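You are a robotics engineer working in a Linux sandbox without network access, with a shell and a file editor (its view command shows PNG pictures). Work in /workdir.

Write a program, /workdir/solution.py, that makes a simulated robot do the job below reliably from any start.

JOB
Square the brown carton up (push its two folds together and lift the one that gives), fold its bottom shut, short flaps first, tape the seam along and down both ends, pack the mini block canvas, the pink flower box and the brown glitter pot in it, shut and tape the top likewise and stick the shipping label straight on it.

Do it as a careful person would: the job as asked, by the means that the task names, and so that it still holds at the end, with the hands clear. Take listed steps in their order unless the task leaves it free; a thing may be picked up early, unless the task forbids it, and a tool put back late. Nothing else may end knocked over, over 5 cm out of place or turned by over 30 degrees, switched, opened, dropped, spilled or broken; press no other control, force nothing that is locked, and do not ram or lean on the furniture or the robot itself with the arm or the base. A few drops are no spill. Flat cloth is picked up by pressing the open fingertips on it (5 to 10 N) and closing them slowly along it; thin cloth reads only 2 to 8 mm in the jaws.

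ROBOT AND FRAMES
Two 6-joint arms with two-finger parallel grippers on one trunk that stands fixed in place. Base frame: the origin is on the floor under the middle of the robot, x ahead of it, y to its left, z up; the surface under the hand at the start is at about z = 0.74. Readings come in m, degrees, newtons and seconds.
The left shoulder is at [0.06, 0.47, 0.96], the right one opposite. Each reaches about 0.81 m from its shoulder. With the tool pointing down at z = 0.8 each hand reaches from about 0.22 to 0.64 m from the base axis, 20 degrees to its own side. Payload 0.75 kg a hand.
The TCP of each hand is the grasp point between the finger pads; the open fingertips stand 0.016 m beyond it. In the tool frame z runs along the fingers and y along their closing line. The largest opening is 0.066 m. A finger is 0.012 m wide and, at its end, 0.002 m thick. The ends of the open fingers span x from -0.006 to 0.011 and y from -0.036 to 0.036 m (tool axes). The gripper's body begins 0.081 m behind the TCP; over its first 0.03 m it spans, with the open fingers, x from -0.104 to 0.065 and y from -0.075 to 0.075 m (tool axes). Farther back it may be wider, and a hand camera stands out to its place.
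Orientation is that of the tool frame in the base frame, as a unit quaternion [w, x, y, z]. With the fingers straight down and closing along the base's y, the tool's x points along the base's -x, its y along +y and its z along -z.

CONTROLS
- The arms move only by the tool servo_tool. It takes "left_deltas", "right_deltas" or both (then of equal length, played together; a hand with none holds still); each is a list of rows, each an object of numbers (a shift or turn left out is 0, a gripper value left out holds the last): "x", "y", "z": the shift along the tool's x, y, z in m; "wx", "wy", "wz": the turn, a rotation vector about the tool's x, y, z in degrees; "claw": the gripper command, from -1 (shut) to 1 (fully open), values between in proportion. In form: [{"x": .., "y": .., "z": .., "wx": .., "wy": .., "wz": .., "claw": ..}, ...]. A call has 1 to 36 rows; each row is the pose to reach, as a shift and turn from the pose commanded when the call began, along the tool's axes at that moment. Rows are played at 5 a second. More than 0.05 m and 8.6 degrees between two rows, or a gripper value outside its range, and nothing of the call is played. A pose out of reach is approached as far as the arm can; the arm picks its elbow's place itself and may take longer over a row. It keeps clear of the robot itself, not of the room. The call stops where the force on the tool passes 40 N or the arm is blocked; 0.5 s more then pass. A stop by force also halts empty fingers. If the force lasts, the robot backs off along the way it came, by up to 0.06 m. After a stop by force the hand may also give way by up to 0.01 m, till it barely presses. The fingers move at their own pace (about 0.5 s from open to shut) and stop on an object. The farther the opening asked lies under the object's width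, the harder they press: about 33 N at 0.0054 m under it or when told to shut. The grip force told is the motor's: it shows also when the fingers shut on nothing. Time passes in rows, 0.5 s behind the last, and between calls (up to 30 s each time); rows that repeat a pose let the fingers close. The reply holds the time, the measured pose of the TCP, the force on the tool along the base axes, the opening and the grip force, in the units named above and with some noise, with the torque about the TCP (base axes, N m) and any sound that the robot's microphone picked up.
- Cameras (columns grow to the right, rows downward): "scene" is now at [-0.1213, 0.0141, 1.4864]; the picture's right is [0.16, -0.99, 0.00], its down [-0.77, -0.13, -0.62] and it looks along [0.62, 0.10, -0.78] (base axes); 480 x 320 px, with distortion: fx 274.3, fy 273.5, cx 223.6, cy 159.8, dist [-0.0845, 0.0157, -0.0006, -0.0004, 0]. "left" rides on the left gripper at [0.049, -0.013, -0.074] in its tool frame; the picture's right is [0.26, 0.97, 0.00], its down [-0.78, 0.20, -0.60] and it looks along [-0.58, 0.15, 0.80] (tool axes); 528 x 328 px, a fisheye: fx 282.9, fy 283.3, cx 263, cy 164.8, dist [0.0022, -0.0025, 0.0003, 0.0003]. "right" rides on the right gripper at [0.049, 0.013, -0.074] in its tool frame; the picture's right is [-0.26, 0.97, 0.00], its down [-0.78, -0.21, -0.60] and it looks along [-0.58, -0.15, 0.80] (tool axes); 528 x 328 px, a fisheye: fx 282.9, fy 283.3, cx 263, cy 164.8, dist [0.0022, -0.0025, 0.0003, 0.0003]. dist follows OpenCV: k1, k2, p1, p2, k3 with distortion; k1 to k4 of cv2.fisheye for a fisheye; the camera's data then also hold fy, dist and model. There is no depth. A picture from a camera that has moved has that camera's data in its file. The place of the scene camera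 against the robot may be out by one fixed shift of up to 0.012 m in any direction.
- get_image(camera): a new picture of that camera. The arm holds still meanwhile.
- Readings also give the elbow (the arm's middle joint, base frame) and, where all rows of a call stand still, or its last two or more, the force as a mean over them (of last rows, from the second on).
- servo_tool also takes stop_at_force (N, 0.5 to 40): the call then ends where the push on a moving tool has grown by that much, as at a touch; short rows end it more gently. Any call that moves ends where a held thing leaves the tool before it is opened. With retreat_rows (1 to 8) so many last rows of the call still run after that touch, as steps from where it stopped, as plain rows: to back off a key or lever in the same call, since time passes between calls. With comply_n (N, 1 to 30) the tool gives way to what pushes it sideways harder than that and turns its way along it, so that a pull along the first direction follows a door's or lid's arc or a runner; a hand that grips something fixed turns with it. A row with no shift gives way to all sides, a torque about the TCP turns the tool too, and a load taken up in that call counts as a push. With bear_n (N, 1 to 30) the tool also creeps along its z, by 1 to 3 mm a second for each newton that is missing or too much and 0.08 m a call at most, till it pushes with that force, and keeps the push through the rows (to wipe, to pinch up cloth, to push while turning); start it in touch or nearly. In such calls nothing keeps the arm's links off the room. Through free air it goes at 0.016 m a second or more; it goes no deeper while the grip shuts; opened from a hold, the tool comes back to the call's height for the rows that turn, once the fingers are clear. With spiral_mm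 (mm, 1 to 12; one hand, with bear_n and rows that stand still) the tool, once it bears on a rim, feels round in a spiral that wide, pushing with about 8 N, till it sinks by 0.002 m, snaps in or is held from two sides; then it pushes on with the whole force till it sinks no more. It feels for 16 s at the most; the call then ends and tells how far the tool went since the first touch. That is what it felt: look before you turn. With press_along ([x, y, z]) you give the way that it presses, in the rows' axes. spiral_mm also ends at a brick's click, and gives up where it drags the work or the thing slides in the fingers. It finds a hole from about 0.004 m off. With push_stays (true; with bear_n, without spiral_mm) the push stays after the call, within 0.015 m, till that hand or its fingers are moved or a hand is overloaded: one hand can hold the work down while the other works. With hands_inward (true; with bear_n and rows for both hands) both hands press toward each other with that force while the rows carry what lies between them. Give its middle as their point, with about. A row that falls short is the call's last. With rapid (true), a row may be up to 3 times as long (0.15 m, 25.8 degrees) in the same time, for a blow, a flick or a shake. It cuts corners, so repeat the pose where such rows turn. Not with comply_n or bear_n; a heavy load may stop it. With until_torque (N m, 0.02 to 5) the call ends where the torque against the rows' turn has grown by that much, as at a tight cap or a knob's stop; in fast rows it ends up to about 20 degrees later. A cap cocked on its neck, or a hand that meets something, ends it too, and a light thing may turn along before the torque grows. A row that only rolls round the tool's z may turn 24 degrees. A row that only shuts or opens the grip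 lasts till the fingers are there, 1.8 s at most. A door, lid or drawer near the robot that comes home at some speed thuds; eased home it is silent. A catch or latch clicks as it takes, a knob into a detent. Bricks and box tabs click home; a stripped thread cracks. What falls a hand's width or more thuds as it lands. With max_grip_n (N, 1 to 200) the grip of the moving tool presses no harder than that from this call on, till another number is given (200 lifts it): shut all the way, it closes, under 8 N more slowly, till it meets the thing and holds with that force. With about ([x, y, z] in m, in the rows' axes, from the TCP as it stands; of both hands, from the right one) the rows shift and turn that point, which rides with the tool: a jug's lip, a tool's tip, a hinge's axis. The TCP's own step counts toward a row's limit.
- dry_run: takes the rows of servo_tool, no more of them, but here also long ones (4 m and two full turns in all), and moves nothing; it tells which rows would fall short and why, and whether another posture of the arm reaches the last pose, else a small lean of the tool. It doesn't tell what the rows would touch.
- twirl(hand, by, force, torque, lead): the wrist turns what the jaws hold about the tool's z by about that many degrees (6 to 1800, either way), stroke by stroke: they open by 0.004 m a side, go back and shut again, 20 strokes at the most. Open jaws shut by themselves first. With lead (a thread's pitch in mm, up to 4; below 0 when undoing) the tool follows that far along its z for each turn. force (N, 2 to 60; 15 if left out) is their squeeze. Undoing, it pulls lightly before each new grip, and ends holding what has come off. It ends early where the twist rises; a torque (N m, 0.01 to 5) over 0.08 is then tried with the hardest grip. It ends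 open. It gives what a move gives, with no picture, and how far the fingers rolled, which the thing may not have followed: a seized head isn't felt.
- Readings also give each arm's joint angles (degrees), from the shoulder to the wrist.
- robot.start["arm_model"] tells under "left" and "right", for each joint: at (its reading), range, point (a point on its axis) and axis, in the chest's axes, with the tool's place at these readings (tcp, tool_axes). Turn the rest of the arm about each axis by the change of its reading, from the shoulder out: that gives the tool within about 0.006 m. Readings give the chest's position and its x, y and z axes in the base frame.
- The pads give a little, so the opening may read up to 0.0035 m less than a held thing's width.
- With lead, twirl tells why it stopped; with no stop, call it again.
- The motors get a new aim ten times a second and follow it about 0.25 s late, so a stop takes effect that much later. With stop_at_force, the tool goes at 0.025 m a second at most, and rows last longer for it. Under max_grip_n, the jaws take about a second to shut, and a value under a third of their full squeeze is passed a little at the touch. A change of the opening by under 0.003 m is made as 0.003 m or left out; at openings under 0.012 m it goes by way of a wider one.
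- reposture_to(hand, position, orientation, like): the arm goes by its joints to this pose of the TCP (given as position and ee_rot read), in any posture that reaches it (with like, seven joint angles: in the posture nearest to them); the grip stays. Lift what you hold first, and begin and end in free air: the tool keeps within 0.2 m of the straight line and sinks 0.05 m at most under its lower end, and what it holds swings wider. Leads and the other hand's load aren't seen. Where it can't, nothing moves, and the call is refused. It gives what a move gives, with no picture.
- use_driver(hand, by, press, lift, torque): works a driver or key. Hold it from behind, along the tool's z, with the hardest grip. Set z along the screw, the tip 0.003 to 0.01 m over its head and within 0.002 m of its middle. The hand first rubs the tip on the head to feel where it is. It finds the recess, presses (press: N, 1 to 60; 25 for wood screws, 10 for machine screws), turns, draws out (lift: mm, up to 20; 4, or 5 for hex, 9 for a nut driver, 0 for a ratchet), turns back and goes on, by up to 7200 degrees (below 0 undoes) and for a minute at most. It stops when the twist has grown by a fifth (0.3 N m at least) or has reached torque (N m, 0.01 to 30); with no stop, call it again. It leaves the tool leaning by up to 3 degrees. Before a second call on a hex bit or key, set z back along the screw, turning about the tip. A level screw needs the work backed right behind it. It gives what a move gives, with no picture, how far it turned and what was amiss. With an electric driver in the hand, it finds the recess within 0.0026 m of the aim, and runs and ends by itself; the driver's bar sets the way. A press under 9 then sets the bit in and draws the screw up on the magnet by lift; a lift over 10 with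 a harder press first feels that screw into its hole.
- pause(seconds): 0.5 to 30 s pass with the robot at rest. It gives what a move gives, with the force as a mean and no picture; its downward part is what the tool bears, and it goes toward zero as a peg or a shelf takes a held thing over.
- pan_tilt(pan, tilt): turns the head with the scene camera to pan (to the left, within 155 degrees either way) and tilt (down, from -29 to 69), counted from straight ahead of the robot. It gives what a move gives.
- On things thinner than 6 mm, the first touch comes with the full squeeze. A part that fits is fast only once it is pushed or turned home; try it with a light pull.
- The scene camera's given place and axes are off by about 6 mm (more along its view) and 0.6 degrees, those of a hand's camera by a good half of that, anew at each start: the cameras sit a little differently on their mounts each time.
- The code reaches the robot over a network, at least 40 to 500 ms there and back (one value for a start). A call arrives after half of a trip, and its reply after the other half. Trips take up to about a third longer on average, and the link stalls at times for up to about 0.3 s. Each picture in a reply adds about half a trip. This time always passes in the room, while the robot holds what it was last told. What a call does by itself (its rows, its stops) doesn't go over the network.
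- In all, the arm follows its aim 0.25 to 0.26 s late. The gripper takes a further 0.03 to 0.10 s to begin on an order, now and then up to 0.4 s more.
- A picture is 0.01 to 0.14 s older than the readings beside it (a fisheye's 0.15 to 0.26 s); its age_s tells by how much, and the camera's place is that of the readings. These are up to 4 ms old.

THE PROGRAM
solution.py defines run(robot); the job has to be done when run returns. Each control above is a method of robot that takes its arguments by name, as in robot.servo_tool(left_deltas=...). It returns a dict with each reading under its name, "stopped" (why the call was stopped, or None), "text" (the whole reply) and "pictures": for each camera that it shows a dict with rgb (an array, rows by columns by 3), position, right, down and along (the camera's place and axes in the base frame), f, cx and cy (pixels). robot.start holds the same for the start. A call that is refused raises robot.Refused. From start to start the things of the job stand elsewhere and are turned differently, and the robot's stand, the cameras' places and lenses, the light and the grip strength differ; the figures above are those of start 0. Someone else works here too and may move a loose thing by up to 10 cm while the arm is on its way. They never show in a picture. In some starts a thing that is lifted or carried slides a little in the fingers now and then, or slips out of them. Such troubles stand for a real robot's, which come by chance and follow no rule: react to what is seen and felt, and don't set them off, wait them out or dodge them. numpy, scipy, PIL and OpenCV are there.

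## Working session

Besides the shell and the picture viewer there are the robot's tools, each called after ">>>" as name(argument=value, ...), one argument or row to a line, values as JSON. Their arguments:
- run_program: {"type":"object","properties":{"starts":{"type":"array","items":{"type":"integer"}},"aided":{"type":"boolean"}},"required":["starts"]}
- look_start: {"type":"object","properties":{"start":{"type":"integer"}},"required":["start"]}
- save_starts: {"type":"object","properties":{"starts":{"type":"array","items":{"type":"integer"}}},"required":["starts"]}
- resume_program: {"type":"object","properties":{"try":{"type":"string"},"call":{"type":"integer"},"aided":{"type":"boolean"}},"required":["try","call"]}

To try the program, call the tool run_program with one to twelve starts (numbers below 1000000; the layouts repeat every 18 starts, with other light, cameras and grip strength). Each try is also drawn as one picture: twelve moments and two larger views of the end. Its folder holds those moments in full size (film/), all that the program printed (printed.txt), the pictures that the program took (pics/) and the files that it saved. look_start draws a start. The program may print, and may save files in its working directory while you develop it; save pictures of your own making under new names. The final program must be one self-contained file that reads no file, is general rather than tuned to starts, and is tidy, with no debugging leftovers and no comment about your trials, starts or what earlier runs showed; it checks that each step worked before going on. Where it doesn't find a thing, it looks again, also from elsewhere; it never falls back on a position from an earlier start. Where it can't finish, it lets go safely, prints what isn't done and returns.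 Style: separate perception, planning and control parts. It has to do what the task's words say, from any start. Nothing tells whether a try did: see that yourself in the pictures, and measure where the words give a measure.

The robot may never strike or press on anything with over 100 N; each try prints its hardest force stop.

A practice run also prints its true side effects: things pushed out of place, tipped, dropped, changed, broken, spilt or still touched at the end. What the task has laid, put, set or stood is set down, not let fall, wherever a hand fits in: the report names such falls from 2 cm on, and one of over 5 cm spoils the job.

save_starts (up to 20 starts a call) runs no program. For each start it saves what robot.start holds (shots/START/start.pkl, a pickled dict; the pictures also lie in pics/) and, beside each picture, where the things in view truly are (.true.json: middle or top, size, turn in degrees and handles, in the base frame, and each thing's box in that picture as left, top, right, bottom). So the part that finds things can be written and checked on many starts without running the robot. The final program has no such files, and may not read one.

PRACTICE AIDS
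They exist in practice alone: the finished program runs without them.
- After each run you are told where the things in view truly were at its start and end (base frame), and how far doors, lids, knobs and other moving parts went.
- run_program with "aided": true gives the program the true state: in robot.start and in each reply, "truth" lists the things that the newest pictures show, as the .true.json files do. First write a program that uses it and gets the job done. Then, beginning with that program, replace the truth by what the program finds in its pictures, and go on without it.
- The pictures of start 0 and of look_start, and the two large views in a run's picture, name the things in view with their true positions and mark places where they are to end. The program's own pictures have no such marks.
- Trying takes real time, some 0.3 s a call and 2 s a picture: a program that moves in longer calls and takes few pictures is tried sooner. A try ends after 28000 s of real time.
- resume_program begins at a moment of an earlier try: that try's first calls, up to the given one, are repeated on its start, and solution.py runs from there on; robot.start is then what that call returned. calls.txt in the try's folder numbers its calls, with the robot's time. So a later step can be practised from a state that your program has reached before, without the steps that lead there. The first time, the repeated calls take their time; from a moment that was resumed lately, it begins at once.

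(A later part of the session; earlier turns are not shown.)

View /workdir/v/a.png

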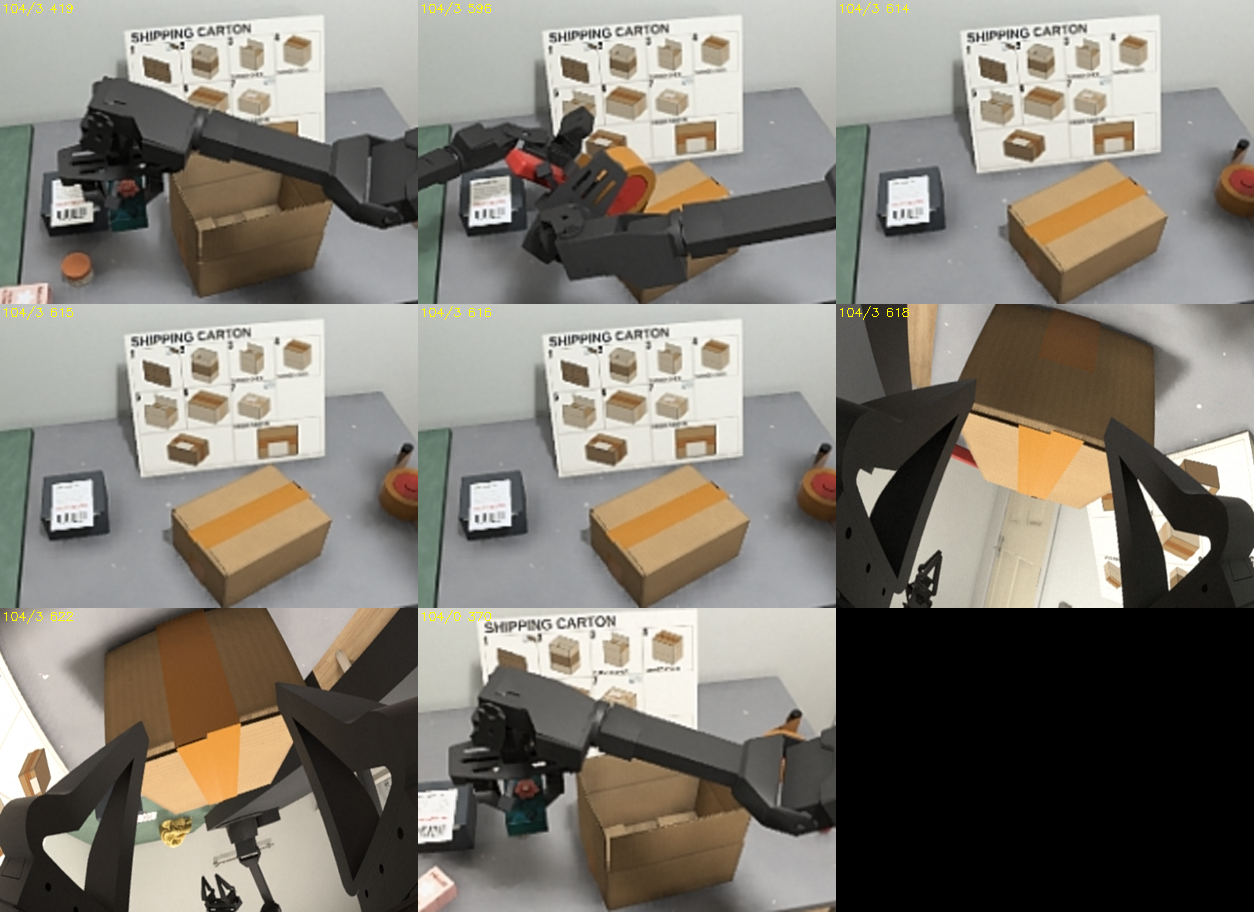

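```bash
cd /workdir && wc -l src/*.py dev/*.py && cat src/job.py
```

```text
   263 src/base.py
   181 src/bot.py
   591 src/job.py
   162 src/route.py
   311 src/sight.py
   270 src/things.py
   432 src/ways.py
     1 dev/_state.py
     3 dev/_x.py
    32 dev/collect.py
   149 dev/dbg.py
     3 dev/x.py
     3 dev/x2.py
  2401 total
# ======================================================================================
# The job
# ======================================================================================

# Where each hand's camera looks at the flat carton from, and how the hand is rolled, to show the errors of all joints.
CALIBRATION_EYES = {
    "right": [((0.27, -0.40, 1.03), 60), ((0.25, -0.32, 0.98), -60), ((0.24, -0.16, 0.99), 60), ((0.48, -0.21, 1.0), 30),
              ((0.45, -0.15, 1.04), -30), ((0.33, -0.25, 1.1), 0), ((0.42, -0.45, 0.98), 0), ((0.46, -0.45, 0.93), -60)],
    "left": [((0.32, 0.15, 0.99), -60), ((0.39, 0.09, 1.06), -60), ((0.23, 0.04, 1.0), -60), ((0.24, 0.01, 1.03), 60),
             ((0.34, 0.05, 1.0), 0), ((0.51, 0.10, 0.99), 30), ((0.42, 0.10, 0.95), -30), ((0.30, 0.10, 1.12), 90)]}
MIDDLE = vec(0.48, -0.15, TABLE)
TRIES = 5


def moved(old, new):
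    """By how much a thing's place has changed, with a degree counted as a millimetre."""
    return max(apart(old.p, new.p), abs(wrap(new.yaw - old.yaw)) / 1000)


class Worker:
    """Looks for things, and takes the hands along plans."""

    def __init__(self, robot):
        self.bot = Bot(robot)
        self.planner = Planner(self.bot.arms)
        self.table, self.head, self.things = {}, np.zeros(6), {}

    @property
    def carton(self):
        return self.things[CARTON]

    def note(self, name, thing):
        self.things[name] = thing
        self.planner.things[name] = thing.blocks()
        return thing

    def shot(self, camera):
        view = self.bot.picture(camera)
        return Shot(view.moved(self.head) if camera == "scene" else view.on_arm(self.bot.arms[camera]), self.table[camera])

    def spot(self, name, shot, span=0.12, turn=24):
        """The thing if the shot shows it, else None."""
        thing, score = locate(shot, self.things[name], span, turn)
        return self.note(name, thing) if score > 0.3 else None

    def find(self, name, span=0.12, turn=24):
        """Looks for a thing with the head, then with the hands out of the way, then with the hands' cameras."""
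< truncated lines 123-361 >
...+ 3 * self.failures, 26), self.gape)
            self.follow(plan[2:5])
            if self.sure(Carton.opened(flat.fold, flat.yaw, 30), tilted(flat, 12)) < 0:
                self.follow(plan[3:4] + plan[1:2])
                raise Trouble("the right fold does not give")
            self.note(CARTON, Carton.opened(goal, 90, 88))
            self.follow(plan[5:])
        finally:
            self.let_go()
            self.recognise(flat, *(Carton.opened(goal, 90, angle) for angle in range(10, 101, 10)))
        if self.carton.angle < 68:
            raise Trouble("the carton does not stay square")

    def feel_table(self, hand, pose):
        """How much higher than reckoned the table is for a hand that should just touch it in this pose."""
        self.follow([leg(**{hand: shifted(pose, Z * 0.01)}, step=0.012, hold=2)])
        force = self.bot.now[hand + "_ft_force"][2]
        for z in np.arange(0.006, -0.012, -0.002):
            self.follow([leg(**{hand: shifted(pose, Z * z)}, hold=1)])
            rise = self.bot.now[hand + "_ft_force"][2] - max(force, 3)
            if rise > 7:
                return max(self.bot.where(hand).p[2] - pose.p[2], z + rise / 4500)
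        raise Trouble(f"the {hand} hand does not feel the table")

    def shift_carton(self, up, site, least=-0.5):
        """Lifts the carton by its ends and sets it down at a site, with that side up; not if that is worth less than least."""
        carton = self.find(CARTON)
        value, (goal, *how) = best_hug(self.planner, carton, up, site)
        if value < least:
            return False
        plan = self.begin(CARTON, lambda carton: hugging(carton, goal, *how))
        try:
            self.follow(plan)
            self.note(CARTON, goal)
        finally:
            self.let_go()
            self.recognise(goal, carton._replace(angle=90))
        return True

    def turn_over(self):
        """Gives the carton a quarter turn; if the hands hardly reach for that, they first bring it to a better place."""
        up = NEXT_UP[self.carton.up]
        site = LYING if up == "front" else FOLDING
        if self.shift_carton(up, site, 0.2):
            return
        if up == "front":
            self.shift_carton("bottom", FOLDING)
        elif apart(self.carton.p, LYING_SPOT) > 0.04:
            self.drag_carton(Carton.resting(LYING_SPOT, 92, self.carton.up, self.carton.angle, self.carton.flaps))
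        if not self.shift_carton(up, site):
            raise Trouble("the hands have no room or no reach to turn the carton over")

    def turn_up(self, up):
        for _ in range(5):
            if self.carton.up != up:
                self.turn_over()
        if self.carton.up != up:
            raise Trouble("the carton does not turn over")

    def straighten(self, site):
        """Brings the carton to a site, unless the hands reach all of the site's plans where it is."""
        if suitability(self.planner, self.find(CARTON), site) < 0.2:
            self.shift_carton(self.carton.up, site)

    def stayed(self, carton):
        """Whether the carton is still where it was, as it is if its flaps gave way to the hands."""
        return moved(carton, self.find(CARTON)) < 0.03

    def short_flaps(self):
        return dict(zip(HANDS, self.carton.flaps[self.carton.upper, "short"]))

    def note_short_flap(self, side, angle):
        return self.note(CARTON, self.carton.folded("short", *{**self.short_flaps(), side: angle}.values()))

    def fold_short_flaps(self):
        """Pushes each short flap in and creases it, unless that has been done."""
        self.straighten(FOLDING)
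        for side in HANDS:
            if self.short_flaps()[side] < 50:
                self.follow(self.begin(CARTON, lambda carton: folding_short(carton, side)), lenient=True)
                if not self.stayed(self.note_short_flap(side, 45)):
                    self.note_short_flap(side, 0)
                    raise Trouble(f"the {side} short flap does not give")
                self.note_short_flap(side, 55)
        self.park("left")
        for side in reversed(HANDS):
            if self.short_flaps()[side] < 90:
                self.follow(self.begin(CARTON, lambda carton: creasing(carton, SIDE[side]))[1:], lenient=True)
                self.note_short_flap(side, 96)
        self.park()
        carton, shot = self.find(CARTON), self.shot("scene")
        angles = [short_flap_angle(shot, carton, SIDE[side]) for side in HANDS]
        if min(angles) < 85 and self.failures < 2:
            self.note(CARTON, carton.folded("short", *angles))
            raise Trouble("a short flap does not stay folded")

    def fold_long_flaps(self):
        self.straighten(TAPING)
        self.follow(self.begin(CARTON, folding_long)[1:], lenient=True)
        carton = self.note(CARTON, self.carton.folded("long", 48, 48))
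        self.park()
        if not self.stayed(carton):
            raise Trouble("the long flaps do not give")
        if self.sure(self.carton, self.carton.folded("long", 0, 0)) < 0:
            self.note(CARTON, self.carton.folded("long", 0, 0))
            raise Trouble("the long flaps are not folded in")

    def hold_shut(self):
        self.follow(self.begin(CARTON, pressing_shut))
        if self.bot.where("left").p[2] - self.bot.aim("left").p[2] > 0.01:
            raise Trouble("the long flaps do not go down")
        self.note(CARTON, self.carton.folded("long", 90, 90))

    def carry_gun(self, slip):
        """Takes note of how the gun has slipped in the right hand, or with None that it has left it."""
        self.slip = slip
        if slip is None:
            self.bot.bear("right")
            self.planner.load["right"] = np.zeros((0, 3))
        else:
            held = Gun.held(*slip)
            self.bot.bear("right", Gun.WEIGHT, held.at(Gun.CENTRE), held.at(Gun.ROLLER))
            self.planner.load["right"] = np.vstack([block.points(0.03) for block in held.blocks()])
            self.planner.things.pop(GUN, None)

    def look_at_gun(self):
        """Looks how the gun lies in the hand, and tells whether it can be worked with."""
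        self.carry_gun(gun_slip(self.shot("scene"), self.bot.where("right"), self.slip))
        return self.slip[1] < 8

    def take_gun(self):
        for _ in range(5):
            old = self.find(GUN, turn=60)
            self.approach(taking_gun(old))
            gun = self.spot(GUN, self.shot("right"), 0.035, 12)
            if gun and moved(old, gun) < 0.02:
                self.gun_home = self.gun_home or gun
                self.follow(taking_gun(gun)[1:])
                self.bot.grip("right", 0.0, 4)
                self.carry_gun(np.zeros(3))
                if not self.bot.shift("right", Z * 0.035, step=0.012, hold=1) and self.look_at_gun() and self.slip[0] < 0.008:
                    return
                self.lay_gun(gun)
            self.park("right")
        raise Trouble("the right hand gets no hold of the tape gun")

    def lay_gun(self, place):
        if self.bot.gap("right") > 0.01:
            self.approach(laying_down(place, *self.slip))
            self.look_at_gun()
            plan = laying_down(place, *self.slip)
            self.follow(plan[:2])
            self.carry_gun(None)
            self.follow(plan[2:], lenient=True)
            self.note(GUN, place)
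        self.carry_gun(None)
        self.note(GUN, self.things[GUN])
        self.bot.grip("right", 0.053, 3)
        self.back_off("right", Z * 0.1)

    def withdraw_gun(self):
        """If the hand was stopped with the gun at the carton, takes the gun off it."""
        if self.slip is not None:
            aim, carton = self.bot.aim("right"), self.carton
            roller = Gun.held(*self.slip).placed(aim.p, aim.R).at(Gun.ROLLER)
            if carton.blocks()[0].distance(roller[None])[0] < 0.04:
                below = max(0.0, carton.p[2] + LID - roller[2])
                out = carton.along * np.copysign(0.03 if below else 0.0, carton.along @ (roller - carton.p))
                self.back_off("right", out, out + Z * (below + 0.05))

    def put_gun_back(self):
        """Lays the gun where it lay; while the carton has yet to be turned over, no nearer to it than leaves room for that."""
        if self.slip is None:
            return
        aside = np.clip(self.gun_home.p[1] + 0.5, 0, 0.08) if self.carton.up == "bottom" else 0.0
        place = self.gun_home.nudged((0, -aside, 0))
        for _ in range(3):
            if self.slip is not None:
                self.lay_gun(place)
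            self.park("right")
            gun = self.find(GUN, turn=60)
            if apart(gun.p, place.p) < 0.03 and abs(wrap(gun.yaw - place.yaw)) < 18:
                return
            self.take_gun()
        raise Trouble("the tape gun is not back in its place")

    def roll(self, places, step=0.006):
        """Takes the gun's roller through places; returns what was heard meanwhile."""
        self.bot.listen()
        self.follow([leg(right=[rolling(self.carton, Gun.held(*self.slip), *place) for place in places], step=step, turn=4, hold=2)])
        return self.bot.listen()

    def lay_tape(self):
        """Rolls tape up the right end, along the seam and down the left end, while the left hand holds the carton."""
        self.find(CARTON, 0.04, 8)
        self.approach(taping(self.carton, Gun.held(*self.slip)))
        self.roll(TAPE_WAY["come"], 0.015)
        if not self.look_at_gun():
            raise Trouble("the tape gun has slipped in the hand")
        self.roll(TAPE_WAY["touch"])
        self.roll(TAPE_WAY["climb"])
        self.bot.shift("left", Z * 0.03, step=0.01)
        self.follow([leg(left=holding_corner(self.carton, 0.03))])
        self.roll(TAPE_WAY["cross"])
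        self.look_at_gun()
        self.follow([leg(left=[holding_corner(self.carton, 0), holding_corner(self.carton, 0, 16)], step=0.008, hold=2)])
        self.roll(TAPE_WAY["round"])
        cut = any("snap" in self.roll(places) for places in [TAPE_WAY["descend"]] + [[place] for place in TAPE_WAY["cut"]])
        if "snap" not in self.roll(TAPE_WAY["leave"], 0.015) and not cut:
            raise Trouble("the tape is not cut")
        self.back_off("left", Z * 0.025 + self.carton.along * 0.02)
        self.park("left")

    def is_taped(self):
        """Whether the flaps stay shut, and tape shows all along the seam and on both ends."""
        carton, across = self.find(CARTON), np.cross(self.carton.along, Z)
        shot = self.shot("scene")
        found = [taped(shot, np.array([carton.at(s, 0, LID) for s in np.linspace(-0.1, 0.1, 11)]), across)]
        for hand in HANDS:
            options = [(abs(far - 0.14) + abs(high - 0.06), far, high) for far in (0.14, 0.11, 0.17) for high in (0.06, 0.1, 0.14)]
            self.approach(at_tails(carton, hand, *self.choose(options, lambda *how: at_tails(carton, hand, *how))))
            tail = np.array([carton.at(SIDE[hand] * END, 0, LID - z) for z in np.arange(0.012, 0.08, 0.006)])
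            found.append(taped(self.shot(hand), tail, across))
            self.park(hand)
        return found[0].min() > 0.2 and min(found[1][:5].min(), found[2][:5].min()) > 0.2

    def tape(self):
        self.straighten(TAPING)
        self.hold_shut()
        self.take_gun()
        self.lay_tape()
        self.put_gun_back()
        if not self.is_taped():
            raise Trouble("the tape is not all on")

    def is_packed(self, name):
        """Whether the right hand's camera sees an item in the carton."""
        carton = self.find(CARTON)
        self.go("right", [stowing(carton, self.things[name])[0].ways["right"][0]._replace(gap=OPEN)])
        shown = area_inside(self.shot("right"), carton, self.things[name].colour)
        self.park("right")
        return shown > 0.0008

    def pack(self, name):
        """The left hand passes an item on by way of the table, and the right one sets it into the carton."""
        if self.failures and self.is_packed(name):
            self.planner.things.pop(name, None)
            return
        for other in ITEMS:
            if other != name and other in self.planner.things and nearness(self.find(other, turn=90).blocks(), RELAY_ROOM) < 0:
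                self.move_item("left", other, OUT_OF_THE_WAY)
        self.move_item("left", name, relays(self.planner, self.things[name]))
        self.take_item("right", name, lambda item: (15 - item.yaw if item.round else 180 * round((15 - item.yaw) / 180), STOWING_LEAN))
        start = self.bot.aim("right")
        self.follow([leg(right=shifted(start, Z * 0.04), step=0.012),
                     leg(right=start._replace(p=at_height(start.p, self.carton.p[2] + LEGS + 0.06)))])
        plan = stowing(self.find(CARTON), self.things[name])
        self.follow(plan)
        self.release("right", (plan[0].ways["right"][0].p - self.bot.aim("right").p)[2])
        if not self.is_packed(name):
            raise Trouble(f"the {name} is not seen in the carton")

    def take_label(self):
        self.straighten(LABELLING)
        plan = self.begin(LABEL, taking_label)
        self.follow(plan[1:3])
        self.bot.grip("left", 0.0, 4)
        self.follow(plan[3:], lenient=True)
        if locate(self.shot("scene"), self.things[LABEL], 0.02, 8)[1] > 0.3:
            raise Trouble("the label is still on its feeder")
        self.has_label = True

    def stick_label(self):
        if self.has_label:
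            plan = self.begin(CARTON, lambda carton: labelling(label_on(carton)))
            self.has_label = False
            self.follow(plan, lenient=True)
        self.park()
        carton = self.find(CARTON)
        self.note(LABEL, label_on(carton))
        label = self.spot(LABEL, self.shot("scene"), 0.04, 20)
        if not label or abs(wrap(label.yaw - carton.yaw)) > 6:
            raise Trouble("the label is not seen straight on the carton")

    def steps(self):
        """Each step: what it is called, its method and its arguments."""
        def shutting(end):
            return [(f"fold the short {end} flaps", self.fold_short_flaps), (f"fold the long {end} flaps", self.fold_long_flaps),
                    (f"tape the {end}", self.tape)]

        return [("find the things", self.look_round), ("square the carton up", self.square),
                ("stand it bottom up", self.turn_up, "bottom"), *shutting("bottom"), ("turn it over", self.turn_up, "top"),
                *((f"pack the {name}", self.pack, name) for name in ITEMS), *shutting("top"),
                ("take the label", self.take_label), ("stick the label on", self.stick_label)]


def run(robot):
    job = Job(robot)
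    steps = job.steps()
    for k, (_, *step) in enumerate(steps):
        try:
            job.attempt(*step)
        except Trouble as trouble:
            print(f"Stopped, because {trouble}. Not done: " + ", ".join(words for words, *_ in steps[k:]) + ".")
            return
    print("The job is done.")
```

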